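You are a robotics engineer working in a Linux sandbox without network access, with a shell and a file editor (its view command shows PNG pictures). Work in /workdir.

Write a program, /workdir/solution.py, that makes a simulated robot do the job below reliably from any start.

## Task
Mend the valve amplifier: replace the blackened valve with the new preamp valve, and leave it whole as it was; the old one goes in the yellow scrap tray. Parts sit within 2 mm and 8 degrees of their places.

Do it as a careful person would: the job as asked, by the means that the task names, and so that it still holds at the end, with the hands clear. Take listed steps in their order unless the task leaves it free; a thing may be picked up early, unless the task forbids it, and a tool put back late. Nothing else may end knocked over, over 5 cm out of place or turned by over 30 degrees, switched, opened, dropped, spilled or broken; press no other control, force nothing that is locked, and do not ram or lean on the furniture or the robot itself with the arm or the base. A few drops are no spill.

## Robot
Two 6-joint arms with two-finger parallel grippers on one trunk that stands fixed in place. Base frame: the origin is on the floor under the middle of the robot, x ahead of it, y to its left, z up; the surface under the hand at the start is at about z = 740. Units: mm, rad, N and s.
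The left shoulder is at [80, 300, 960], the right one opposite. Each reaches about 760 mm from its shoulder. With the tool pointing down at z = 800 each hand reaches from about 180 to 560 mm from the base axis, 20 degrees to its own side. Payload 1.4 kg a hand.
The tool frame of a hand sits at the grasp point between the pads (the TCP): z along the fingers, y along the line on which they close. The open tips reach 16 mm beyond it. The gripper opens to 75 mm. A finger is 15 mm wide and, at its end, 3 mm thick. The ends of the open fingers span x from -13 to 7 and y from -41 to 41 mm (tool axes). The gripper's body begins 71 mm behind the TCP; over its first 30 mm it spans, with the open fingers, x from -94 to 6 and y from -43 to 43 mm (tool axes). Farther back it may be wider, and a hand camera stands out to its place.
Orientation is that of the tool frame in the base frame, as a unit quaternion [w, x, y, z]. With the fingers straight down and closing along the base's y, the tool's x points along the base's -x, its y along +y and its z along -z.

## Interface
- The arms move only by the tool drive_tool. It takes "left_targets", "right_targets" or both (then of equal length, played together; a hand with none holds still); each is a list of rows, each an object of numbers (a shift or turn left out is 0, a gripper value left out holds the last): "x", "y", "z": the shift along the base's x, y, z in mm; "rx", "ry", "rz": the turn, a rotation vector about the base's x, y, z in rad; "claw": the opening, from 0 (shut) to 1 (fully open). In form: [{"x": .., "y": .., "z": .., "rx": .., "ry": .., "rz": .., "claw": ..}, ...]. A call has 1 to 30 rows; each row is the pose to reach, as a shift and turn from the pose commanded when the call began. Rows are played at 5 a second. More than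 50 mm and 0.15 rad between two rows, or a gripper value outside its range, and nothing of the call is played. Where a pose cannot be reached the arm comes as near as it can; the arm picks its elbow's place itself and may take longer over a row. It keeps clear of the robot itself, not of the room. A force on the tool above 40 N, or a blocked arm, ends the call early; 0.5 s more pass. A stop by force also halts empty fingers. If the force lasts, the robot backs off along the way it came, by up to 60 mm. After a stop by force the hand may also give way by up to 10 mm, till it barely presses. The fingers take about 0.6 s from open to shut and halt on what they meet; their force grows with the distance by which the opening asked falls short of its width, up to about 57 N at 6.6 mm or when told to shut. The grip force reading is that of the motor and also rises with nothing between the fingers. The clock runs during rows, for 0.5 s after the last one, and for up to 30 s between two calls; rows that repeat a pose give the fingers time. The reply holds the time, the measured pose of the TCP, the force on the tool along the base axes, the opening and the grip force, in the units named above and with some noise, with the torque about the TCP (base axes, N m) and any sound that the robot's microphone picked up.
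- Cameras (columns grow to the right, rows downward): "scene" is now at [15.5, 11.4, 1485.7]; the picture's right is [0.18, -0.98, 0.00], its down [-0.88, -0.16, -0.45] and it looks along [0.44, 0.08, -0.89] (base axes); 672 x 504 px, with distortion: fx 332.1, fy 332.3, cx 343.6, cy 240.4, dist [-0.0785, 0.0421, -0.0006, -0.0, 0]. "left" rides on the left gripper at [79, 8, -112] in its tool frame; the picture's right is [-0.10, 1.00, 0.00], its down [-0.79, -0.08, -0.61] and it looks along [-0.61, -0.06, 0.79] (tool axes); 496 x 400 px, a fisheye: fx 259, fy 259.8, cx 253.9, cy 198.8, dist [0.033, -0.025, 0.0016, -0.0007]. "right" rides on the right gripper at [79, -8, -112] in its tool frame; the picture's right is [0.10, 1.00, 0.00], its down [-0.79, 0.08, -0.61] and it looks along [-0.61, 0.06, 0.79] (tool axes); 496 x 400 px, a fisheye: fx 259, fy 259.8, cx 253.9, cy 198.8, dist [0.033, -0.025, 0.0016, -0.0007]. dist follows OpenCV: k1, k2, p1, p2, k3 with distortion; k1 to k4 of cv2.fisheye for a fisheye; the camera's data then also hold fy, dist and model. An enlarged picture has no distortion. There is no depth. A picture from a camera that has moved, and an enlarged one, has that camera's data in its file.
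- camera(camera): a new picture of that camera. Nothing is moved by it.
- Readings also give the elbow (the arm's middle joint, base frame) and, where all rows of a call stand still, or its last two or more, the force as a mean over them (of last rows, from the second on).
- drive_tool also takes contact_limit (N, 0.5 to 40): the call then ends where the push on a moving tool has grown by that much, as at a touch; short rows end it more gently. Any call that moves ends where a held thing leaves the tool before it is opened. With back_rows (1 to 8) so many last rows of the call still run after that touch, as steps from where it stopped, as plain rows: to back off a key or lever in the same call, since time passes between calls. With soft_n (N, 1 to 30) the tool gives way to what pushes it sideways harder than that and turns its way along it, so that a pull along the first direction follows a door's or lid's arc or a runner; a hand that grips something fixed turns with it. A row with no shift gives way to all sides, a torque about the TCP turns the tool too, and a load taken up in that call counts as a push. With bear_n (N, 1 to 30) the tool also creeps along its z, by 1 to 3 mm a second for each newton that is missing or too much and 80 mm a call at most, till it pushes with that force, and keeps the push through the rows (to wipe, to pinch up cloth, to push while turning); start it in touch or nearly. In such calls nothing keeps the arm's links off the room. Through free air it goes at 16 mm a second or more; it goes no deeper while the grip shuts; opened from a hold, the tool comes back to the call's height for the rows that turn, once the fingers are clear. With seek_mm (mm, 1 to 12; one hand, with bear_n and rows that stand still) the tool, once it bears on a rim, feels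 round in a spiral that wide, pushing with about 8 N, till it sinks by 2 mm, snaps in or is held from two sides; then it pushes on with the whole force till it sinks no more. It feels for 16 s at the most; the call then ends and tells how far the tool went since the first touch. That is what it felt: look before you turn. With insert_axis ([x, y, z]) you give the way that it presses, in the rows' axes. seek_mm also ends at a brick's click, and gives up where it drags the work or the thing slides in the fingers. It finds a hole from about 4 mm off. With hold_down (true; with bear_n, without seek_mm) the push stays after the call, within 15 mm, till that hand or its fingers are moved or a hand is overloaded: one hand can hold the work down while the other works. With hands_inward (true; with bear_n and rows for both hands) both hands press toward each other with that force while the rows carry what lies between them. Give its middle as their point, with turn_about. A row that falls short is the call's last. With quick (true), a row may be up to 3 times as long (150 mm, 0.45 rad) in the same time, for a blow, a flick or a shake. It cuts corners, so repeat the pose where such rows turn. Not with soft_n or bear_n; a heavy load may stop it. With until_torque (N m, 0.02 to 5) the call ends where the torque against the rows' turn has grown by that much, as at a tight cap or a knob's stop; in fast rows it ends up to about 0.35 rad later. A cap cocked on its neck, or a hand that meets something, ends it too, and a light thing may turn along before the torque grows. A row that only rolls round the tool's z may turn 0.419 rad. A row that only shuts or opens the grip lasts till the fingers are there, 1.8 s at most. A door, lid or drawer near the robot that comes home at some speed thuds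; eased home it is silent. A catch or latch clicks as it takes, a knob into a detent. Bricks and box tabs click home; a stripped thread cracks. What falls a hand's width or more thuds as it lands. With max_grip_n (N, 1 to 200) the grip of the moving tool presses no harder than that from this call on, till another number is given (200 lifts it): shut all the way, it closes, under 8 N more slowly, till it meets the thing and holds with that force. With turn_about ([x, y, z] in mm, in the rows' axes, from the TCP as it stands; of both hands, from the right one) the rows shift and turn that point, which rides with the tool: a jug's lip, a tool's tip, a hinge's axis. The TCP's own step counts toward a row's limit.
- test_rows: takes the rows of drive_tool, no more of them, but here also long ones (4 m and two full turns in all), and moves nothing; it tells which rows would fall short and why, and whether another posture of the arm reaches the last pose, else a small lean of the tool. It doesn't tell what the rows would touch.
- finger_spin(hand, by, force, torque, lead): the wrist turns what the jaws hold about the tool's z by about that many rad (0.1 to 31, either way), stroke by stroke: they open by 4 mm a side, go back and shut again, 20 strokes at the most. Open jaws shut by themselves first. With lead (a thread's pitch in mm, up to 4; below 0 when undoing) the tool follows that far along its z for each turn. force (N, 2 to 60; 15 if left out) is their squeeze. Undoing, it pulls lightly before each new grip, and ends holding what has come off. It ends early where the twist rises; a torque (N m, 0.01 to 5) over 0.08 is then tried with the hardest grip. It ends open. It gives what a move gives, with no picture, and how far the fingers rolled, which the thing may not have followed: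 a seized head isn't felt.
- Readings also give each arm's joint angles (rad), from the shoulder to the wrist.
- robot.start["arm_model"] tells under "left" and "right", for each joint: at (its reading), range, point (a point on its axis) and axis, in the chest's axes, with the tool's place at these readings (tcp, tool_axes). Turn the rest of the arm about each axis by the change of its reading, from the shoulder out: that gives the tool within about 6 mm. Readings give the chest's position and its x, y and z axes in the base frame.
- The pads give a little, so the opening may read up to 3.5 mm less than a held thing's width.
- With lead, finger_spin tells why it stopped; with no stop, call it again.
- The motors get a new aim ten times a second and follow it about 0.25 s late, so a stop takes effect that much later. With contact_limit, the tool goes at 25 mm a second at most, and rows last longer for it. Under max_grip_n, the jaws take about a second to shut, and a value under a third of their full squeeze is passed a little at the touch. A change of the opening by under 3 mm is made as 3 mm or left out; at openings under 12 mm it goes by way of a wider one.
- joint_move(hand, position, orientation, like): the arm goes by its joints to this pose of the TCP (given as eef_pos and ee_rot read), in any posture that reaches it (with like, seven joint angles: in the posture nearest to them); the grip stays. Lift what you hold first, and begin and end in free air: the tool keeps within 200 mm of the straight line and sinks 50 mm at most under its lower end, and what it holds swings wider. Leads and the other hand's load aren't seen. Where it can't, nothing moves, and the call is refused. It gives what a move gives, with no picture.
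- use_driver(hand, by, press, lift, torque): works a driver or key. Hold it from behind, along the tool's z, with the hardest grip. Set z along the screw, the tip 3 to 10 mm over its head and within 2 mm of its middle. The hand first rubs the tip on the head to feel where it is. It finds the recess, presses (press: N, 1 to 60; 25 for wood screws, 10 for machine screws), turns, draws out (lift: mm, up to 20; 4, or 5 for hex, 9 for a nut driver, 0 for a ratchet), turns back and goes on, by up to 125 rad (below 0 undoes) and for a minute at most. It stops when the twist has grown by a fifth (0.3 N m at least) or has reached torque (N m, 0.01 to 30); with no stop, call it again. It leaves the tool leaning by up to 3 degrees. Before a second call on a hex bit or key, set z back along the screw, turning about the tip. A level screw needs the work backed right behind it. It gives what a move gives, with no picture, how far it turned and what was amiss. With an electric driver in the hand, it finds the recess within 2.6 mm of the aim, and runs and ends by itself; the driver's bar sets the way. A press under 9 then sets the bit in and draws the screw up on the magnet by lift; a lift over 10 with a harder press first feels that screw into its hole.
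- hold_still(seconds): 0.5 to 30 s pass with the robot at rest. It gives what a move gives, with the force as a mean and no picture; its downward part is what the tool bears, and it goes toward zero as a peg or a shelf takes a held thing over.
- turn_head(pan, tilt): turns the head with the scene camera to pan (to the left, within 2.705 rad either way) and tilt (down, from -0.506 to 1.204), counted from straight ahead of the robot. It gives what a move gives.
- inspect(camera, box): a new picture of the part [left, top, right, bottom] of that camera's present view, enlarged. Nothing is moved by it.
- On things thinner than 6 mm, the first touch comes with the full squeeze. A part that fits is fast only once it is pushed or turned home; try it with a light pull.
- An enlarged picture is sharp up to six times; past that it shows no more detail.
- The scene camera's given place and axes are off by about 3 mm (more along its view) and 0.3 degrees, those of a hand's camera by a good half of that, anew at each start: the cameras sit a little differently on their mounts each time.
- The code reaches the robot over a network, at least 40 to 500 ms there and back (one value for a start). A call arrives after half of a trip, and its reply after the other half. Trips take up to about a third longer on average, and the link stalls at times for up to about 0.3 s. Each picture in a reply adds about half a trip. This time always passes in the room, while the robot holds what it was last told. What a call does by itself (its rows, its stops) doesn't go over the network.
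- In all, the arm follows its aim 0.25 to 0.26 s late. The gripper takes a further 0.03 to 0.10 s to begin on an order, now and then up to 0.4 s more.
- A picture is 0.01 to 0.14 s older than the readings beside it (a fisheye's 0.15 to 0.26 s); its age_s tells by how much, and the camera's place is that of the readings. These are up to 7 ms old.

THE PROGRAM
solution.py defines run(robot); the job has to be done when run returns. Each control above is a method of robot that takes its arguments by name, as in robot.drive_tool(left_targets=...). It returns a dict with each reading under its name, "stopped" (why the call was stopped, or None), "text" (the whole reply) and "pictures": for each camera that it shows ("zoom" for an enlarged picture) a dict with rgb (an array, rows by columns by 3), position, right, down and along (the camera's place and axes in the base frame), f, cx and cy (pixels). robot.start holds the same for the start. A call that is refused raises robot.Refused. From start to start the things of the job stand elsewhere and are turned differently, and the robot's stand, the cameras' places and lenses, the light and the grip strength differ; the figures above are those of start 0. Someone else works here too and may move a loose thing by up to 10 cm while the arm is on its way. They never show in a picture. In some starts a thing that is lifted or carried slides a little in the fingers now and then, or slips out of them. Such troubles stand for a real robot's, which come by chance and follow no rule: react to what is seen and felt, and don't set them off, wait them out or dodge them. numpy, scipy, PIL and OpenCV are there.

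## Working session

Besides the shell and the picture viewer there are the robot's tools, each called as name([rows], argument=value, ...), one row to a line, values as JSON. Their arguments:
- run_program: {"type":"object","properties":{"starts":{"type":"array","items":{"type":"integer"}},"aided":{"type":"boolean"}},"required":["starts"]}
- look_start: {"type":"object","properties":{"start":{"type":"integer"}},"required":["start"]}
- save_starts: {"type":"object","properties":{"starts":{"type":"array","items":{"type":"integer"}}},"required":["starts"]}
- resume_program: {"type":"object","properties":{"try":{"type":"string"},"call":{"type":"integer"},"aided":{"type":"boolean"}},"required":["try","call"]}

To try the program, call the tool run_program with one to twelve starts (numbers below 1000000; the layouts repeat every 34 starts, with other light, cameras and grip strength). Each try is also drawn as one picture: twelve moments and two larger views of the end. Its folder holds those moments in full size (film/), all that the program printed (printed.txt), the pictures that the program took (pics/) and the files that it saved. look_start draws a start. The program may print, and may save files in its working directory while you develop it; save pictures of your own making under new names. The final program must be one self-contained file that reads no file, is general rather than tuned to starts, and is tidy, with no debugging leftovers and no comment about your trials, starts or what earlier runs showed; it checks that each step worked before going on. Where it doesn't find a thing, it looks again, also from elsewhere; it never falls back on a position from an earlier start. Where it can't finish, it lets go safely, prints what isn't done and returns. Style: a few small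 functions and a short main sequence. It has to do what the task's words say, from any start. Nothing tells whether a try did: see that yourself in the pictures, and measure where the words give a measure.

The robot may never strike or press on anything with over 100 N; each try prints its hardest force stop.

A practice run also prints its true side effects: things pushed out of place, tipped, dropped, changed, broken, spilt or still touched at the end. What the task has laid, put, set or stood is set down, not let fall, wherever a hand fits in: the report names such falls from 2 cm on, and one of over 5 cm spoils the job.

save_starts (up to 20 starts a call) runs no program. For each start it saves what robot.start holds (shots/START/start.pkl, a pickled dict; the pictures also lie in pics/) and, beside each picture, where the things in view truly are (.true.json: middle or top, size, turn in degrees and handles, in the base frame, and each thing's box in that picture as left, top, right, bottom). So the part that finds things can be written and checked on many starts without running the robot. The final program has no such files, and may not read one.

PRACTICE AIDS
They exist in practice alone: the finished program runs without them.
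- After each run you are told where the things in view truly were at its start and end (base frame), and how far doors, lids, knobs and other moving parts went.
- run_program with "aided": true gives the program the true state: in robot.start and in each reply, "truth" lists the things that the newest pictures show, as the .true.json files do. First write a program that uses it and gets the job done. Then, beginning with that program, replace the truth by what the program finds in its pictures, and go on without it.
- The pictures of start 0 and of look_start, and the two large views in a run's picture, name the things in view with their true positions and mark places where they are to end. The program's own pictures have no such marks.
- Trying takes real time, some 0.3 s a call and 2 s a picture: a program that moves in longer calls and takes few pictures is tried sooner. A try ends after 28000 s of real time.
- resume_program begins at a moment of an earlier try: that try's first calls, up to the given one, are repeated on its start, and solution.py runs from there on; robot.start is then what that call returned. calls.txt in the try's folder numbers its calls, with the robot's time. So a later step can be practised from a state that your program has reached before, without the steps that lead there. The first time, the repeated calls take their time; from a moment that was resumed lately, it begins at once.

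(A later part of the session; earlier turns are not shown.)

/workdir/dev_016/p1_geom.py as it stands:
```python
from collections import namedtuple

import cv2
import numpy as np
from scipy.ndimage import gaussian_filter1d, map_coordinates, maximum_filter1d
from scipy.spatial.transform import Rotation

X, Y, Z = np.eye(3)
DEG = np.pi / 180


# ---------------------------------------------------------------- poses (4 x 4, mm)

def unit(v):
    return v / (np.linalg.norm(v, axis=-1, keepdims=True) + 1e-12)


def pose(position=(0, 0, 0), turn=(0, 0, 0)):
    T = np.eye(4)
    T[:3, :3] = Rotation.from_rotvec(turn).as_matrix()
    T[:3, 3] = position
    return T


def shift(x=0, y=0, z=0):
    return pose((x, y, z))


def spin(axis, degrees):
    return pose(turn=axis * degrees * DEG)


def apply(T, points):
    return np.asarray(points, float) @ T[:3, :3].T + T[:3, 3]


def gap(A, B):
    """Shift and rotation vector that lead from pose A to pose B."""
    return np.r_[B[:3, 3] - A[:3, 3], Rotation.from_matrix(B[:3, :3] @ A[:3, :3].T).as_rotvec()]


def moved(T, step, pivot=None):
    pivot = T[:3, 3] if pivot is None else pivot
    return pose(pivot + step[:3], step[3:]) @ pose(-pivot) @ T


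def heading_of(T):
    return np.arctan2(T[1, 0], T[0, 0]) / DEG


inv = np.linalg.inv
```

```bash
cd /workdir && cat build.sh && wc -l dev/p*.py && cat dev/p5_job.py
```

```text
#!/bin/bash
cd /workdir/dev; cat p1_geom.py p2_vis.py p3_models.py p4_arm.py p5_job.py $@ > ../solution.py; python3 -m py_compile ../solution.py && rm -rf ../__pycache__
   57 dev/p1_geom.py
  240 dev/p2_vis.py
   82 dev/p3_models.py
  143 dev/p4_arm.py
  414 dev/p5_job.py
   12 dev/plot.py
   30 dev/py_drop.py
  111 dev/pz_debug.py
 1089 total


# ---------------------------------------------------------------- looking

class Bench:
    """What is known of the things on the table."""

    def __init__(self, robot):
        self.robot, self.places, self.fitted = robot, {}, {CAGE_PART, CAN_PART, OLD_VALVE}
        self.left, self.right = Arm(robot, "left", self.places), Arm(robot, "right", self.places)
        self.amp = self.wide = self.before = None
        self.setbacks = 0

    def close_up(self, at, size):
        return enlarged(self.robot, "scene", self.wide, at, size)

    def on_table(self, x, y):
        return self.amp @ shift(x, y, -DECK_HEIGHT)

    def around(self):
        """The solids that hide or back a part in a picture."""
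        return ROBOT_PLATE + placed(CHASSIS + DECK, self.amp)

    def amplifier(self):
        """The model of the amplifier with what is on it now."""
        if CAGE_PART in self.fitted:
            return CHASSIS + CAGE
        on_socket = [part.model for part in (CAN_PART, OLD_VALVE, NEW_VALVE) if part in self.fitted] + [COLLAR]
        return CHASSIS + DECK + placed(on_socket[0], SOCKET)

    def changes(self):
        """Middles of the patches of the table that look different since the part in work was last seen."""
        grid = apply(self.on_table(0, 0), np.mgrid[-260:260:3, -450:500:3, 18:19][..., 0].transpose(1, 2, 0))
        then, now = (np.log(gaussian_filter(view.colours(view.project(grid)), (1, 1, 0)) + 12)
                     for view in (self.before, self.wide))
        changed = np.linalg.norm(now - then - 0.7 * (now - then).mean(-1, keepdims=True), axis=-1) > 0.1
        patches, count = label(cv2.morphologyEx(changed.astype(np.uint8), cv2.MORPH_OPEN, np.ones((4, 4))))
        largest = sorted((grid[patches == i + 1] for i in range(count)), key=len, reverse=True)
        return [patch.mean(0) for patch in largest[:5] if len(patch) > 50]


def sure(found, name, least=0.5):
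    if found.share < least:
        raise Trouble(f"the {name} is not to be seen where it was looked for")
    return found.pose


def survey(bench):
    """Clear the view and find the amplifier; after a setback the head looks from another side."""
    bench.left.park()
    bench.right.park()
    bench.robot.turn_head(pan=(0.05, 0.25, -0.15)[bench.setbacks % 3], tilt=1.04)
    bench.wide = View(bench.robot.camera(camera="scene")["pictures"]["scene"])
    for model in (CHASSIS + CAGE, CHASSIS + DECK)[::1 if CAGE_PART in bench.fitted else -1]:
        if bench.amp is None or bench.setbacks:
            rough = find(bench.wide, model, shift(430, 30, 802), 200, range(-30, 31, 6)).pose
        else:
            rough = bench.amp
        found = fit(bench.close_up(apply(rough, (20, 0, 20)), 380), model, rough, (3, 3, 2, 0, 0, 1))
        if found.share > 0.55:
            break
    bench.amp = sure(found, "amplifier")


def find_tray(bench):
    return sure(find(bench.wide, TRAY, bench.on_table(60, -270), 190, range(-90, 90, 10)), "scrap tray")


def find_stand(bench):
    """The stand is square: of its sides the one most to the front is taken, after a setback the next one."""
    stand = sure(find(bench.wide, STAND, bench.on_table(50, 260), 190, range(-45, 45, 10)), "valve stand")
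    sides = sorted((stand @ spin(Z, turn) for turn in range(0, 360, 90)), key=lambda T: -T[0, 0])
    return sides[bench.setbacks % 2]


def look_for(bench, part, spot, seats, around):
    """The best fit of the part near this spot: in one of its seats, or standing or lying on the table or the deck."""
    if part is CAGE_PART:
        rests, reach, spread, spacing = [(np.eye(4), CAGE, range(-60, 61, 10))], 150, (5, 5, 5, 4, 4, 5), 4
    else:
        rests = [(shift(z=part.pins), part.model, (-70,) if part is CAN_PART else range(-30, 31, 15)),
                 (part.on_its_side(), part.lying, range(0, 360, 30))]
        reach, spread, spacing = 45, (5, 5, 2, 0, 0, 10), 2
    x, y, _ = apply(inv(bench.amp), spot)
    view = bench.close_up(apply(bench.amp, (x, y, -20)), 320 + 2 * reach)
    for seat in seats:
        if np.linalg.norm((seat[:3, 3] - spot)[:2]) < reach:
            found = fit(view, part.model, seat, (2, 2, 2, 1, 1, 5), around, spacing=spacing)
            if found.share > 0.55 and np.linalg.norm(gap(seat, found.pose)[:3]) < 5:
                return found
    levels = [-DECK_HEIGHT, 0] if -130 < x < 160 and abs(y) < 190 else [-DECK_HEIGHT]
    return best(find(view, model, bench.amp @ shift(x, y, level), reach, turns, spread, around, spacing, rest)
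                for level in levels for rest, model, turns in rests)


def locate(bench, part):
    """Pose of a part: in its place, near where it was last, or else where the table has changed."""
    seats, around = [bench.amp @ part.home], bench.around()
    if part in bench.fitted:
        return seats[0]
    if part is OLD_VALVE:
        around += placed(TRAY_INSIDE, find_tray(bench))
    if part is NEW_VALVE:
        stand = find_stand(bench)
        seats, around = [stand @ IN_STAND, *seats], around + placed(STAND, stand @ shift(z=-2))
    if part not in bench.places:
        return seats[0]
    found = look_for(bench, part, apply(bench.places[part], (0, 0, part.height / 2)), seats, around)
    if found.share < 0.55:
        found = best([found, *(look_for(bench, part, spot, seats, around) for spot in bench.changes())])
    return sure(found, part.name, 0.4)


def lies(T):
    return T[2, 2] < 0.7


def see(bench, arm, name, model, T):
    """Pose of a thing before the hand, which is expected at T. Without a model it is fast on the amplifier."""
    view = arm.look()
    anchored = arm.anchor(view, bench.amplifier(), bench.amp)
    if model:
        spread = np.hypot(arm.doubt, (4, 4, 0, 0, 0, 3))
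        return sure(fit(view, model, T, spread, bench.around() + arm.hand(), arm.tool[:3, 3], 3), name, 0.25 if lies(T) else 0.55)
    if not anchored:
        raise Trouble(f"the {arm.side} hand's camera does not make out the amplifier")
    return T


def dot_turn(view, T):
    """The turn from where the valve's white dot is supposed to be to where it is seen."""
    turns = np.arange(-180, 180, 2)
    out = -np.stack([np.cos(turns * DEG), np.sin(turns * DEG), 0 * turns], -1)
    points = apply(T, 15.7 * out + 10.5 * Z)
    facing = (unit(view.eye - points) * (out @ T[:3, :3].T)).sum(1) > 0.25
    white = gaussian_filter1d(view.colours(view.project(points)) @ (-0.5, 0, 1) * facing, 3)
    if white.max() < 4:
        raise Trouble("the new valve's dot is not on this side")
    return spin(Z, turns[white.argmax()])


def see_load(bench, arm):
    """Measure anew how the held part sits in the fingers, where it may have slid down or tipped."""
    part = arm.part
    if part is CAGE_PART:
        view, spacing = bench.close_up(apply(arm.load, (0, 0, 40)), 360), 4
    else:
        view, spacing = arm.look(), 1.5
        arm.anchor(view, bench.amplifier(), bench.amp)
        if part is NEW_VALVE:
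            view = arm.look(apply(arm.load, (0, 0, 22)), 110)
    around, tool = bench.around() + arm.hand(), arm.tool
    found = fit(view, part.model, arm.load, (3, 3, 3, 2.5, 2.5, 3), around, tool[:3, 3], spacing)
    slid = best(fit(view, part.model, shift(z=-drop) @ tool @ spin(Y, tip) @ inv(part.grip), (6, 6, 6, 4, 4, 3),
                    around, tool[:3, 3], spacing) for drop in (0, 12, 24) for tip in (-20, -10, 0, 10, 20))
    if slid.share * slid.count > 1.25 * found.share * found.count:
        found = slid
    if found.share > 0.35:
        arm.held = inv(tool) @ found.pose
    return found.share > 0.35


# ---------------------------------------------------------------- handling

def model_at(bench, part, T):
    """What a hand's camera is to look for: none for a part that is fast, the new valve together with its stand."""
    if part in bench.fitted:
        return None
    if part is NEW_VALVE:
        stand = inv(T) @ find_stand(bench)
        if np.linalg.norm(stand[:3, 3]) < 30:
            return VALVE + placed(STAND, stand)
    return part.lying if lies(T) else part.model


def fetch(bench, arm, part, T, hold):
    """Grip the part at pose T with the tool at `hold` on it, looking as the hand comes nearer, and lift it."""
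    model = model_at(bench, part, T)
    if part in bench.fitted and part in VANTAGE:
        arm.travel(T @ VANTAGE[part], part.opening)
        see(bench, arm, part.name, model, T)
    further = 7 * (bench.setbacks % 3)
    arm.travel(shift(z=60 + further) @ T @ hold, part.opening + 10 * (part not in bench.fitted))
    for above in (60 + further, 25 + further):
        arm.settle(shift(z=above) @ T @ hold, 5)
        T = see(bench, arm, part.name, model, T)
        if part is NEW_VALVE:
            turn = dot_turn(arm.wide, T)
            T, model = T @ turn, placed(model, inv(turn))
        arm.settle(shift(z=above) @ T @ hold, 3)
    if lies(T):
        lower(arm, T @ hold, beyond=-1.5)
        ease_off(arm)
    else:
        arm.settle(T @ hold, 1.5)
    arm.set_opening(0, max_grip_n=part.squeeze)
    if abs(arm.width - part.width) > 4:
        arm.set_opening(part.opening)
        raise Trouble(f"the fingers did not close on the {part.name}")
    arm.part, arm.held, start = part, inv(arm.tool) @ T, arm.tool
    bench.fitted.discard(part)
    for z in (8, 16, 30):
        arm.move(shift(z=z) @ start, 4)


def carry(bench, arm, goal, stages):
    """Take the held part up, across and down to these heights over its goal, minding how it sits in the fingers."""
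    arm.rise()
    see_load(bench, arm)
    arm.travel(arm.raised(goal @ inv(arm.held)))
    for above in stages:
        see_load(bench, arm)
        arm.settle(shift(z=above) @ goal @ inv(arm.held), 2.5)


def lower(arm, goal, beyond=12):
    """Let the hand down to the goal and beyond it in short steps, until it bears; gives the height that is left."""
    free = 12
    for _ in range(40):
        before = arm.tool[2, 3]
        step = 0.4 * gap(arm.tool, goal)
        step[2] = -3
        arm.drive(step, 2)
        if arm.push > free + 5 or arm.tool[2, 3] < goal[2, 3] - beyond:
            break
        if before - arm.tool[2, 3] > 2.2:
            free = min(12, arm.push + 1)
    return arm.tool[2, 3] - goal[2, 3]


def ease_off(arm):
    if arm.push > 6:
        arm.drive(np.r_[0, 0, arm.push / 2.5, 0, 0, 0], 3)


def press(arm):
    """Push the held part down until it is heard to snap home."""
    for _ in range(12):
        if arm.snapped or arm.push > 34:
            break
        arm.drive(np.r_[0, 0, -2.5, 0, 0, 0], 2, rest=2)
    return arm.snapped


def seat(bench, arm, above):
    """Bring the held part down into its place; where it catches, lift it a little, look and aim anew."""
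    goal = bench.amp @ arm.part.home
    for tries in range(10):
        aim = goal @ spin(Z, 137 * tries) @ shift(0.25 * tries) @ spin(Z, -137 * tries + 0.5 * tries * (-1) ** tries)
        if not see_load(bench, arm):
            raise Trouble(f"the {arm.part.name} is not to be made out in the hand")
        arm.settle(shift(z=above) @ aim @ inv(arm.held), 1.3)
        arm.snapped = False
        left = lower(arm, aim @ inv(arm.held))
        if left < 4 and arm.part is CAGE_PART:
            return let_go(arm)
        if left < 4 and press(arm):
            bench.fitted.add(arm.part)
            return let_go(arm)
        above = max(left, 0) + 8
        arm.settle(shift(z=above) @ aim @ inv(arm.held), 3, 4)
    raise Trouble(f"the {arm.part.name} does not go home")


def let_go(arm):
    ease_off(arm)
    opening, arm.part, arm.dropped = arm.part.opening, None, False
    arm.set_opening(opening)
    arm.move(shift(z=60) @ arm.tool, 10)


def set_down(arm, spot):
    arm.settle(shift(z=24) @ spot @ inv(arm.held), 4)
    if lower(arm, spot @ inv(arm.held)) > 16:
        raise Trouble(f"the {arm.part.name} bears on something above the table")
    let_go(arm)


# ---------------------------------------------------------------- a part that has fallen over

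def righting_spot(bench):
    """A free spot, turned so that the left hand can stand up a part that lies there."""
    spot = shift(290, bench.amp[1, 3] + 290, bench.amp[2, 3] - DECK_HEIGHT)
    return spot @ spin(Z, heading_of(bench.left.outward(spot)) + 65)


def lay_ready(bench, arm):
    spot = righting_spot(bench) @ arm.part.on_its_side()
    arm.travel(arm.raised(shift(*spot[:3, 3]) @ grip(0, heading_of(arm.outward(spot)), 0)))
    arm.travel(shift(z=60) @ spot @ inv(arm.held))
    set_down(arm, spot)


def stand_up(bench, arm):
    arm.travel(shift(z=60) @ righting_spot(bench) @ inv(arm.held))
    set_down(arm, righting_spot(bench))


def choose_move(bench, arm, part, T, deliver):
    """How to hold the part and what to do with it. One that lies is first laid at the righting spot, then stood up."""
    if not lies(T):
        return part.grip, deliver
    from_above, slanted = (shift(x=-6) @ grip(part.height / 2 + 7, 0, lean) for lean in (90, 55))
    if T[:3, 2] @ arm.outward(T) < 0:
        from_above = from_above @ spin(Z, 180)
    if part is OLD_VALVE:
        return from_above, deliver
    miss = gap(T, righting_spot(bench) @ part.on_its_side())
    if np.linalg.norm(miss[:3]) > 60 or np.linalg.norm(miss[3:]) > 20 * DEG:
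        return from_above, lay_ready
    return slanted, stand_up


# ---------------------------------------------------------------- the job

VANTAGE = {CAGE_PART: shift(y=120, z=90) @ CAGE_PART.grip, OLD_VALVE: shift(-20, -90) @ grip(140, 18, 35)}
ASIDE = {CAGE_PART: shift(-135, -170, -DECK_HEIGHT), CAN_PART: shift(-85, 290, -DECK_HEIGHT) @ spin(Z, -70)}


def put_aside(bench, arm):
    spot = bench.amp @ ASIDE[arm.part]
    carry(bench, arm, spot, (70, 24))
    set_down(arm, spot)


def is_aside(bench, part, T):
    return apart(T, bench.amp @ ASIDE[part]) < 25


def scrap(bench, arm):
    """Touch the valve down in the tray, then draw it along in a loose grip till it lies."""
    try:
        tray = find_tray(bench)
        arm.rise()
        arm.move(shift(*tray[:3, 3]) @ grip(210, 10, 25))
        arm.move(shift(*tray[:3, 3]) @ grip(120, 10, 15))
        middle = shift(*see(bench, arm, "scrap tray", TRAY, tray)[:3, 3]) @ spin(Z, 10)
    except Trouble:
        if arm.part:
            survey(bench)
        raise
    arm.settle(middle @ grip(62, 0, 15), 4)
    arm.set_opening(0, max_grip_n=8)
    for x, z in ((0, 52), (8, 44), (15, 35), (19, 27)):
        arm.move(middle @ shift(x) @ grip(z, 0, 15), 4)
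    let_go(arm)


def is_in_tray(bench, part, T):
    return (np.abs(apply(inv(find_tray(bench)) @ T, (0, 0, part.height / 2))) < (45, 65, 40)).all()


def put_in_place(bench, arm):
    *stages, last = {NEW_VALVE: (24, 20), CAN_PART: (68, 66), CAGE_PART: (92, 40, 20)}[arm.part]
    carry(bench, arm, bench.amp @ arm.part.home, stages)
    seat(bench, arm, last)


def is_in_place(bench, part, T):
    return part in bench.fitted or part is CAGE_PART and apart(T, bench.amp) < 4


JOB = [("take the cage off", CAGE_PART, put_aside, is_aside),
       ("take the shield can off", CAN_PART, put_aside, is_aside),
       ("put the blackened valve in the scrap tray", OLD_VALVE, scrap, is_in_tray),
       ("press the new valve into its socket", NEW_VALVE, put_in_place, is_in_place),
       ("press the shield can back on", CAN_PART, put_in_place, is_in_place),
       ("put the cage back on", CAGE_PART, put_in_place, is_in_place)]


def complete(bench, part, deliver, is_done):
    """Look, fetch and deliver until the part is seen where it was set down to stay."""
    arm, move, bench.setbacks = bench.right if part is OLD_VALVE else bench.left, deliver, 0
    for _ in range(12):
        try:
            if not arm.part:
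                survey(bench)
                T, bench.before = locate(bench, part), bench.wide
                if not arm.dropped and is_done(bench, part, T):
                    return True
                hold, move = choose_move(bench, arm, part, T, deliver)
                fetch(bench, arm, part, T, hold)
            move(bench, arm)
        except (Trouble, bench.robot.Refused) as trouble:
            print(f"Setback: {trouble}.")
            bench.setbacks += 1
            if bench.setbacks > 5:
                break
    return False


def stand_down(bench):
    """Set down what is still held and clear the hands."""
    for arm in (bench.left, bench.right):
        try:
            if arm.part:
                spot = shift(300, 400 * arm.sign, bench.amp[2, 3] - DECK_HEIGHT + arm.part.pins)
                spot = spot @ arm.part.on_its_side() if lies(arm.load) else spot
                spot = bench.amp @ ASIDE[arm.part] if arm.part is CAGE_PART else spot
                arm.travel(shift(z=60) @ spot @ inv(arm.held))
                set_down(arm, spot)
            arm.park()
        except (Trouble, bench.robot.Refused) as trouble:
            print(f"Could not clear the {arm.side} hand: {trouble}.")


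def run(robot):
    bench = Bench(robot)
    for number, (_, part, deliver, is_done) in enumerate(JOB):
        if not complete(bench, part, deliver, is_done):
            stand_down(bench)
            print("Not done: " + "; ".join(step[0] for step in JOB[number:]) + ".")
            return
    print("The amplifier is mended.")
```

```bash
cd /workdir && cat dev/p1_geom.py dev/p2_vis.py dev/p3_models.py
```

```text
from collections import namedtuple
from dataclasses import dataclass

import cv2
import numpy as np
from scipy.ndimage import gaussian_filter, gaussian_filter1d, label, map_coordinates, maximum_filter1d
from scipy.spatial.transform import Rotation

X, Y, Z = np.eye(3)
DEG = np.pi / 180


# ---------------------------------------------------------------- poses (4 x 4, mm)

def unit(v):
    return v / (np.linalg.norm(v, axis=-1, keepdims=True) + 1e-12)


def pose(position=(0, 0, 0), turn=(0, 0, 0)):
    T = np.eye(4)
    T[:3, :3] = Rotation.from_rotvec(turn).as_matrix()
    T[:3, 3] = position
    return T


def shift(x=0, y=0, z=0):
    return pose((x, y, z))


def spin(axis, degrees):
    return pose(turn=axis * degrees * DEG)


def apply(T, points):
    return np.asarray(points, float) @ T[:3, :3].T + T[:3, 3]


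def gap(A, B):
    """Shift and rotation vector that lead from pose A to pose B."""
    return np.r_[B[:3, 3] - A[:3, 3], Rotation.from_matrix(B[:3, :3] @ A[:3, :3].T).as_rotvec()]


def moved(T, step, pivot=None):
    pivot = T[:3, 3] if pivot is None else pivot
    return pose(pivot + step[:3], step[3:]) @ pose(-pivot) @ T


def apart(A, B):
    """How far two poses differ, in mm and degrees together."""
    return np.linalg.norm(gap(A, B) / [1, 1, 1, DEG, DEG, DEG])


def heading_of(vector):
    return np.arctan2(vector[1], vector[0]) / DEG


inv = np.linalg.inv


# ---------------------------------------------------------------- pictures and model fitting

class View:
    """A picture, colour-balanced on the green mat, with its camera model."""

    def __init__(self, picture, gain=None):
        rgb = picture["rgb"].astype(np.float32)
        if gain is None:
            r, g, b = rgb.reshape(-1, 3).T
            mat = (g > 1.08 * r) & (g > b) & (g > 45)
            gain = COLOUR["mat"] / np.median(rgb.reshape(-1, 3)[mat], axis=0) if mat.sum() > 500 else np.ones(3)
        self.gain, self.rgb = gain, (rgb * gain).astype(np.float32)
        self.size = np.array(rgb.shape[1::-1])
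        self.eye = np.array(picture["position"], float)
        self.axes = Rotation.from_matrix(np.transpose([picture[k] for k in ("right", "down", "along")])).as_matrix()
        self.f = np.array([picture["f"], picture.get("fy", picture["f"])])
        self.centre = np.array([picture["cx"], picture["cy"]])
        self.dist = np.array(picture.get("dist", np.zeros(5)), float)
        self.fisheye = picture.get("model") == "fisheye"

    def shift_by(self, T):
        self.eye, self.axes = apply(T, self.eye), T[:3, :3] @ self.axes

    def project(self, points):
        x, y, z = np.moveaxis((np.asarray(points, float) - self.eye) @ self.axes, -1, 0)
        k = self.dist
        if self.fisheye:
            r = np.hypot(x, y) + 1e-9
            angle = np.arctan2(r, z)
            scale = angle * np.polyval([*k[::-1], 1], angle ** 2) / r
            return np.stack([x * scale, y * scale], -1) * self.f + self.centre
        x, y = x / np.maximum(z, 1), y / np.maximum(z, 1)
        r = x * x + y * y
        scale = np.polyval([k[4], k[1], k[0], 1], r) + 2 * k[2] * y + 2 * k[3] * x
        return np.stack([x * scale + k[3] * r, y * scale + k[2] * r], -1) * self.f + self.centre

    def inside(self, pixels, margin=3):
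        return ((pixels > margin) & (pixels < self.size - 1 - margin)).all(-1)

    def colours(self, pixels):
        return np.stack([map_coordinates(self.rgb[..., c], [pixels[..., 1], pixels[..., 0]], order=1, mode="nearest")
                         for c in range(3)], -1)


class Solid(namedtuple("Solid", "frame half colour circular rounding traced")):
    """A box or cylinder of a model. One that is not traced only hides or backs the others."""

    def distance(self, eye, rays, shrink):
        """How far along each ray the solid begins (inf for a miss)."""
        eye, rays = apply(inv(self.frame), eye), rays @ self.frame[:3, :3]
        half = np.maximum(self.half - shrink, 0.01)
        with np.errstate(all="ignore"):
            a, b = (-half - eye) / rays, (half - eye) / rays
            near, far = np.minimum(a, b).max(-1), np.maximum(a, b).min(-1)
            if self.circular:
                flat = (rays[:, :2] ** 2).sum(-1)
                mid = -rays[:, :2] @ eye[:2] / flat
                chord = np.sqrt(mid ** 2 - (eye[:2] @ eye[:2] - half[0] ** 2) / flat)
                near, far = np.maximum(near, mid - chord), np.minimum(far, mid + chord)
            return np.where((near <= far) & (near > 0), near, np.inf)

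    def outline(self, eye, spacing):
        """Points of the outline as seen from the eye, with the directions along it and out of it."""
        half, turn = np.maximum(self.half - self.rounding, 0.01), self.frame[:3, :3]

        def line(middle, axis, reach):
            count = int(2 * reach / spacing)
            return middle + np.outer((np.arange(count) - (count - 1) / 2) * spacing, axis), np.tile(axis, (count, 1))

        if self.circular:
            angles = np.linspace(0, 2 * np.pi, max(16, int(2 * np.pi * self.half[0] / spacing)), endpoint=False)
            radial = np.stack([np.cos(angles), np.sin(angles), 0 * angles], -1)
            lines = [(half[0] * radial + end * half[2] * Z, np.cross(Z, radial)) for end in (-1, 1)]
            toward = apply(inv(self.frame), eye) * (1, 1, 0)
            angle = np.arccos(half[0] / max(half[0], np.linalg.norm(toward)))
            lines += [line(apply(pose(turn=side * angle * Z), unit(toward) * half[0]), Z, half[2]) for side in (-1, 1)]
        else:
            lines = [line((a * u + b * v) * half, w, w @ half - 1)
                     for u, v, w in ((X, Y, Z), (Y, Z, X), (Z, X, Y)) for a in (-1, 1) for b in (-1, 1)]
        spokes, along = (np.vstack(part) @ turn.T for part in zip(*lines))
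        points = spokes + self.frame[:3, 3]
        out = unit(np.cross(along, points - eye))
        out *= np.sign((out * spokes).sum(-1))[:, None]
        keep = np.isinf(self.distance(eye, unit(points + 0.005 * out - eye), self.rounding))
        return (points + self.rounding * out)[keep], along[keep], out[keep]


def box(xs, ys, zs, colour, rounding=0.0, traced=True, circular=False):
    spans = np.array([xs, ys, zs], float)
    return Solid(pose(spans.mean(1)), np.ptp(spans, axis=1) / 2, COLOUR[colour], circular, rounding, traced)


def cylinder(x, y, radius, zs, colour, **options):
    return box((x - radius, x + radius), (y - radius, y + radius), zs, colour, circular=True, **options)


def placed(model, T, **changes):
    return [solid._replace(frame=T @ solid.frame, **changes) for solid in model]


Edges = namedtuple("Edges", "points pixels normals inner outer")
Fit = namedtuple("Fit", "pose share count")


def visible_edges(view, model, T, around, spacing):
    """The model's outline points that lie in view, with the colours expected on their two sides."""
    eye, model = apply(inv(T), view.eye), model + placed(around, inv(T), traced=False)
    traced = [i for i, solid in enumerate(model) if solid.traced]
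    outlines = [model[i].outline(eye, spacing) for i in traced]
    owner = np.repeat(traced, [len(o[0]) for o in outlines])
    points, along, out = (np.vstack(part) for part in zip(*outlines))
    depth = np.linalg.norm(points - eye, axis=1)
    margin = out * depth[:, None] * 1.5 / view.f[0]
    inside, outside = (np.array([solid.distance(eye, unit(points + side * margin - eye), 0.3 * solid.rounding)
                                 for solid in model]) for side in (-1, 1))
    inside[owner, np.arange(len(owner))] = outside[owner, np.arange(len(owner))] = np.inf
    palette = np.array([solid.colour for solid in model])
    inner = palette[owner]
    outer = np.where(np.isinf(outside.min(0))[:, None], COLOUR["mat"], palette[outside.argmin(0)])
    points, along, out = apply(T, points), along @ T[:3, :3].T, out @ T[:3, :3].T
    pixels = view.project(points)
    normals = unit(view.project(points + 0.1 * along) - pixels)[:, ::-1] * (1, -1)
    normals *= np.sign(((view.project(points + 0.1 * out) - pixels) * normals).sum(1))[:, None]
    keep = np.minimum(inside.min(0), outside.min(0)) > depth * (1 - 5 / view.f[0])
    keep &= (np.abs(inner - outer).max(1) > 12) & view.inside(pixels) & ((points - view.eye) @ view.axes[:, 2] > 10)
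    return Edges(*(part[keep] for part in (points, pixels, normals, inner, outer)))


def edge_strength(view, edges, offsets, span):
    """How much the picture looks like each edge's colour step, at these offsets along its normal (1 = fully)."""
    inner, outer = edges.inner, edges.outer
    shading = 0.1 * (inner[:, :, None] * inner[:, None] + outer[:, :, None] * outer[:, None]) + 150 * np.eye(3)
    channel = np.linalg.solve(shading, (outer - inner)[..., None])[..., 0]
    channel /= (channel * (outer - inner)).sum(1, keepdims=True)
    pixels = edges.pixels[:, None] + edges.normals[:, None] * offsets[:, None]
    tangent = edges.normals[:, None, ::-1] * (1, -1)
    rgb = np.mean([view.colours(pixels + k * tangent) for k in (-1, 0, 1)], 0)
    per_pixel = 1 / (offsets[1] - offsets[0])
    slope = gaussian_filter1d((rgb * channel[:, None]).sum(-1), per_pixel, order=1) * per_pixel
    light = (gaussian_filter1d(rgb.mean(-1), span * per_pixel) + 20) / ((inner + outer).mean(1, keepdims=True) / 2 + 20)
    return 4 * slope / np.maximum(light, 0.3) * view.inside(pixels, 1)


def search(strength, slopes, tries=1200):
    """The step (in units of the spread) that lays most of the outline on edges; slopes are pixels per unit."""
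    random, reach = np.random.default_rng(0), strength.shape[1] // 2
    mean, root = np.zeros(slopes.shape[1]), np.eye(slopes.shape[1])
    for _ in range(9):
        blur = max(0.6, 0.2 * np.median(np.linalg.norm(slopes @ root, axis=1)))
        score = gaussian_filter1d(maximum_filter1d(np.clip(strength - 0.1, 0, 0.5), 2 * int(blur) + 1), blur)
        steps = mean + random.standard_normal((tries, len(mean))) @ root.T
        columns = np.clip(np.rint(steps @ slopes.T + reach).astype(int), 0, 2 * reach)
        total = score[np.arange(len(score)), columns].mean(1) - 0.002 * (steps ** 2).sum(1)
        best = steps[np.argsort(-total)[:tries // 20]]
        mean = best.mean(0)
        root = np.linalg.cholesky(np.atleast_2d(np.cov(best.T)) + 0.1 * root @ root.T)
    return mean


def nearest_edges(view, edges, reach):
    """Offset in pixels of the edge next to each outline point, and a weight for it."""
    offsets = np.arange(-reach - 3, reach + 3.1, 0.5)
    strength = edge_strength(view, edges, offsets, 20)
    peak = (strength * np.exp(-0.5 * (offsets / reach) ** 2))[:, 3:-3].argmax(1) + 3
    rows = np.arange(len(peak))
    for _ in range(2):
        peak += np.argmax([strength[rows, peak + k] for k in (-1, 0, 1)], 0) - 1
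    a, b, c = (strength[rows, peak + k] for k in (-1, 0, 1))
    found = offsets[peak] + 0.25 * (c - a) / np.maximum(2 * b - a - c, 1e-6)
    return found, np.clip((b - 0.12) / 0.3, 0, 1) * (b >= np.maximum(a, c))


def fit(view, model, guess, spread, around=(), pivot=None, spacing=4.0):
    """Pose of the model in the picture, among the solids around it.

    Spread: how far the guess may be off, in mm and degrees about the pivot. The share of the outline that
    lies on edges is given for the direction in which it is least.
    """
    pivot = guess[:3, 3] if pivot is None else pivot
    basis = (np.diag(spread) if np.ndim(spread) == 1 else np.array(spread)) * [1, 1, 1, DEG, DEG, DEG]
    basis = basis[basis.any(1)]
    step = np.zeros(len(basis))
    for reach in (0, 5, 3, 2):
        T = moved(guess, step @ basis, pivot)
        edges = visible_edges(view, model, T, around, spacing)
        if len(edges.points) < 12:
            return Fit(guess, 0.0, 0)
        nudges = [moved(guess, (step + 0.01 * e) @ basis, pivot) @ inv(T) for e in np.eye(len(basis))]
        slopes = np.transpose([((view.project(apply(N, edges.points)) - edges.pixels) * edges.normals).sum(1) / 0.01
                               for N in nudges])
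        if not reach:
            wide = int(np.clip(2.5 * np.percentile(np.linalg.norm(slopes, axis=1), 80), 8, 120))
            step = search(edge_strength(view, edges, np.arange(-wide, wide + 1.0), 3), slopes)
            continue
        found, trust = nearest_edges(view, edges, reach)
        change = np.zeros(len(basis))
        for scale in np.geomspace(reach, 0.2 * reach + 0.3, 6):
            weight = trust / (1 + ((found - slopes @ change) / scale) ** 2) ** 2
            weighted = slopes.T * weight
            change = np.linalg.solve(weighted @ slopes + np.eye(len(basis)), weighted @ found - step)
        step = step + change
    agrees = (trust > 0.2) & (np.abs(found - slopes @ change) < max(1.2, 0.4 * view.f[0] / np.linalg.norm(T[:3, 3] - view.eye)))
    held, whole = (normals.T @ normals for normals in (edges.normals[agrees], edges.normals))
    share = np.linalg.eigvals(np.linalg.solve(whole + np.eye(2), held)).real.min()
    return Fit(moved(guess, step @ basis, pivot), share, agrees.sum())


def likeness(view, colour):
    """Picture of how nearly each pixel has this colour, whatever the shade."""
    def features(rgb):
        r, g, b = np.moveaxis(np.log(rgb + 12), -1, 0)
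        return np.stack([(r - g) / 0.13, (g - b) / 0.15, (r + g + b) / 1.6], -1)

    seen = features(cv2.GaussianBlur(view.rgb, (0, 0), 0.7))
    odds = lambda c: 1 / (1 + ((seen - features(c)) ** 2).sum(-1)) ** 2
    return odds(colour) / sum(odds(c) for c in COLOUR.values())


def best(fits):
    return max(fits, key=lambda found: found.share * found.count, default=Fit(None, 0.0, 0))


def find(view, model, middle, reach, turns, spread=(5, 5, 2, 0, 0, 5), around=(), spacing=4.0, rest=np.eye(4)):
    """The best fit of the model, resting that way anywhere within reach (mm) of the middle, at any of these turns."""
    grid = np.mgrid[-reach:reach + 1:5, -reach:reach + 1:5, 0:1].reshape(3, -1).T
    maps = {colour: likeness(view, np.array(colour))
            for colour in {tuple(solid.colour) for solid in model} | {tuple(COLOUR["mat"])}}
    fits = []
    for turn in turns:
        T = middle @ spin(Z, turn) @ rest
        score = np.zeros(len(grid))
        for point, _, normal, inner, outer in zip(*visible_edges(view, model, T, (), 2 * spacing)):
            at, width = view.project(point + grid), max(1.5, 3 * view.f[0] / np.linalg.norm(point - view.eye))
            score += np.sqrt(np.prod([map_coordinates(maps[tuple(colour)], (at + side * normal).T[::-1], order=0)
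                                      for colour, side in ((inner, -width), (outer, width))], 0))
        step = grid[score.argmax()]
        fits.append(fit(view, model, pose(step) @ T, spread, around, middle[:3, 3] + step, spacing))
    return best(fits)


# ---------------------------------------------------------------- the things of the job
# Each model has its origin in the middle of its foot, x away from its front, z up. The amplifier's origin is on
# its deck under the middle valve; a valve's is under its base, where the pins begin.

COLOUR = {name: np.array(rgb, float) for name, rgb in dict(
    mat=(78, 100, 82), red=(112, 58, 56), cream=(105, 102, 80), black=(42, 42, 42), grey=(66, 64, 64),
    steel=(135, 133, 130), white=(185, 185, 180), wood=(165, 128, 82), yellow=(185, 148, 45), brown=(62, 34, 18),
    rust=(110, 65, 46), glass=(80, 74, 72), smoke=(52, 47, 43), soot=(30, 25, 22), mica=(110, 108, 102),
    tin=(88, 100, 88)).items()}

CHASSIS = [box((-49.5, 110), (-140, 140), (-56, 0), "red", rounding=2.5),
           box((-51.5, -49.5), (-129.5, 129.5), (-45.2, -6), "cream"),
           *(box((-64, -50), (y - 10, y + 10), (-40, -20), "black", traced=False) for y in (-10, 40)),
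           box((66.5, 89.5), (46, 110), (0, 46), "grey"), box((57, 99), (55, 103), (0, 42), "grey", traced=False),
           box((66.5, 89.5), (-114, -30), (0, 58), "grey"), box((57, 99), (-106, -38), (0, 54), "grey", traced=False),
           cylinder(78, 8, 16, (0, 48), "red", traced=False), cylinder(78, 8, 16, (49.9, 50), "white")]
DECK = [*(cylinder(-25.3, y, 2.5, (0.2, 0.3), "white") for y in (-70, 0, 70)),
        *(box((-33, 33), (y - 6, y + 6), (0, 11), "steel", traced=False) for y in (-104, 104)),
        *(cylinder(0, y, radius, (0, top), "glass", traced=False) for y, radius, top in ((-70, 16, 68), (0, 16, 76), (70, 18, 8.8)))]
COLLAR = [cylinder(0, 0, 18.1, (8.9, 9), "white")]
CAGE = [*(box((-35.5, 35.5), (-111.8, 111.8), zs, colour, traced=traced)
          for zs, colour, traced in (((0, 78), "black", True), ((78, 91.9), "black", False), ((91.9, 92), "grey", True))),
        box((-7, 7), (-42, 42), (108, 118), "steel", rounding=2.5)]
CAN = [cylinder(0, 0, 21.15, (-0.7, 63.7), "tin"), cylinder(0, 0, 19.1, (65.5, 65.6), "white"),
       cylinder(0, 0, 6.6, (65.6, 65.65), "black")]
LYING_CAN = [cylinder(0, 0, 21.15, (-0.7, 63.7), "steel"), cylinder(0, 0, 19.1, (63.7, 65.6), "steel"),
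             cylinder(0, 0, 20, (-0.8, -0.75), "grey"), CAN[2]]
VALVE = [cylinder(0, 0, 15.7, (0, 19.5), "brown"), cylinder(0, 0, 14, (19.5, 19.6), "smoke", traced=False),
         *placed([cylinder(0, 0, 2.55, (15.7, 15.8), "white")], shift(z=10.5) @ spin(Y, -90)),
         *(cylinder(0, 0, 13, (z - 0.1, z), "mica") for z in (25.9, 42.9)),
         box((-6, 6), (-8, 8), (25.9, 42.7), "smoke", traced=False), cylinder(0, 0, 13.5, (49, 55), "black", traced=False)]
SOOTY_VALVE = [cylinder(0, 0, 15.7, (0, 20), "brown"), cylinder(0, 0, 13.7, (20, 51), "soot"),
               cylinder(0, 0, 13.5, (50, 55.5), "white", rounding=2.7)]
LYING_VALVE = [cylinder(0, 0, 15.7, (0, 19.5), "rust"), cylinder(0, 0, 13.8, (19.5, 51), "smoke", rounding=2)]
STAND = [box((-40, 40), (-40, 40), (0, 24), "wood", rounding=3)]
TRAY = [box((-55, 55), (-75, 75), (0, 30), "yellow", rounding=8)]
TRAY_INSIDE = [box((-55, 55), (-75, 75), (0, 3), "yellow"),
               *(box((x - 1, x + 1), (-75, 75), (0, 30), "yellow") for x in (-54, 54)),
               *(box((-55, 55), (y - 1, y + 1), (0, 30), "yellow") for y in (-74, 74))]
ROBOT_PLATE = [box((-200, 158), (-410, 410), (880, 893), "grey")]
SOCKET = shift(y=70)
IN_STAND = shift(z=22)
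DECK_HEIGHT = 62


def gripper(width):
    """The hand in its own frame, as far as it hides things from a camera."""
    fingers = [box((x, 7), (side * width / 2, side * (width / 2 + thick)), zs, "black") for side in (-1, 1)
               for x, thick, zs in ((-13, 4, (-5, 16)), (-30, 8, (-35, -5)), (-70, 12, (-71, -35)))]
    return [*fingers, box((-94, 8), (-50, 50), (-140, -69), "black")]


def grip(height, heading, lean):
    """Tool pose that takes an upright thing at this height, the fingers leaning toward the heading."""
    return shift(z=height) @ spin(Z, heading) @ spin(Y, 180 - lean)


@dataclass(eq=False)
class Part:
    name: str
    model: list
    lying: list             # its model when it lies on its side
    home: np.ndarray        # its place on the amplifier
    height: float
    pins: float
    grip: np.ndarray
    width: float            # between the shut fingers
    opening: float
    squeeze: float
    clearance: float        # how high its foot is carried

    def on_its_side(self):
        """Its pose when it lies across the origin with its top toward x."""
        return shift(z=self.model[0].half[0]) @ spin(Y, 90) @ shift(z=-self.height / 2)


CAGE_PART = Part("cage", CAGE, [], np.eye(4), 118, 0, grip(114, -90, 45), 14, 50, 200, 904)
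CAN_PART = Part("shield can", CAN, LYING_CAN, SOCKET, 65, 0, grip(36, -5, 22), 41, 58, 30, 882)
OLD_VALVE = Part("blackened valve", SOOTY_VALVE, LYING_VALVE[:1] + SOOTY_VALVE[1:], SOCKET, 56, 13, grip(45, 18, 55), 28, 44, 30, 915)
NEW_VALVE = Part("new valve", VALVE, LYING_VALVE, SOCKET, 56, 13, grip(40, -10, 22), 28, 56, 35, 852)
```

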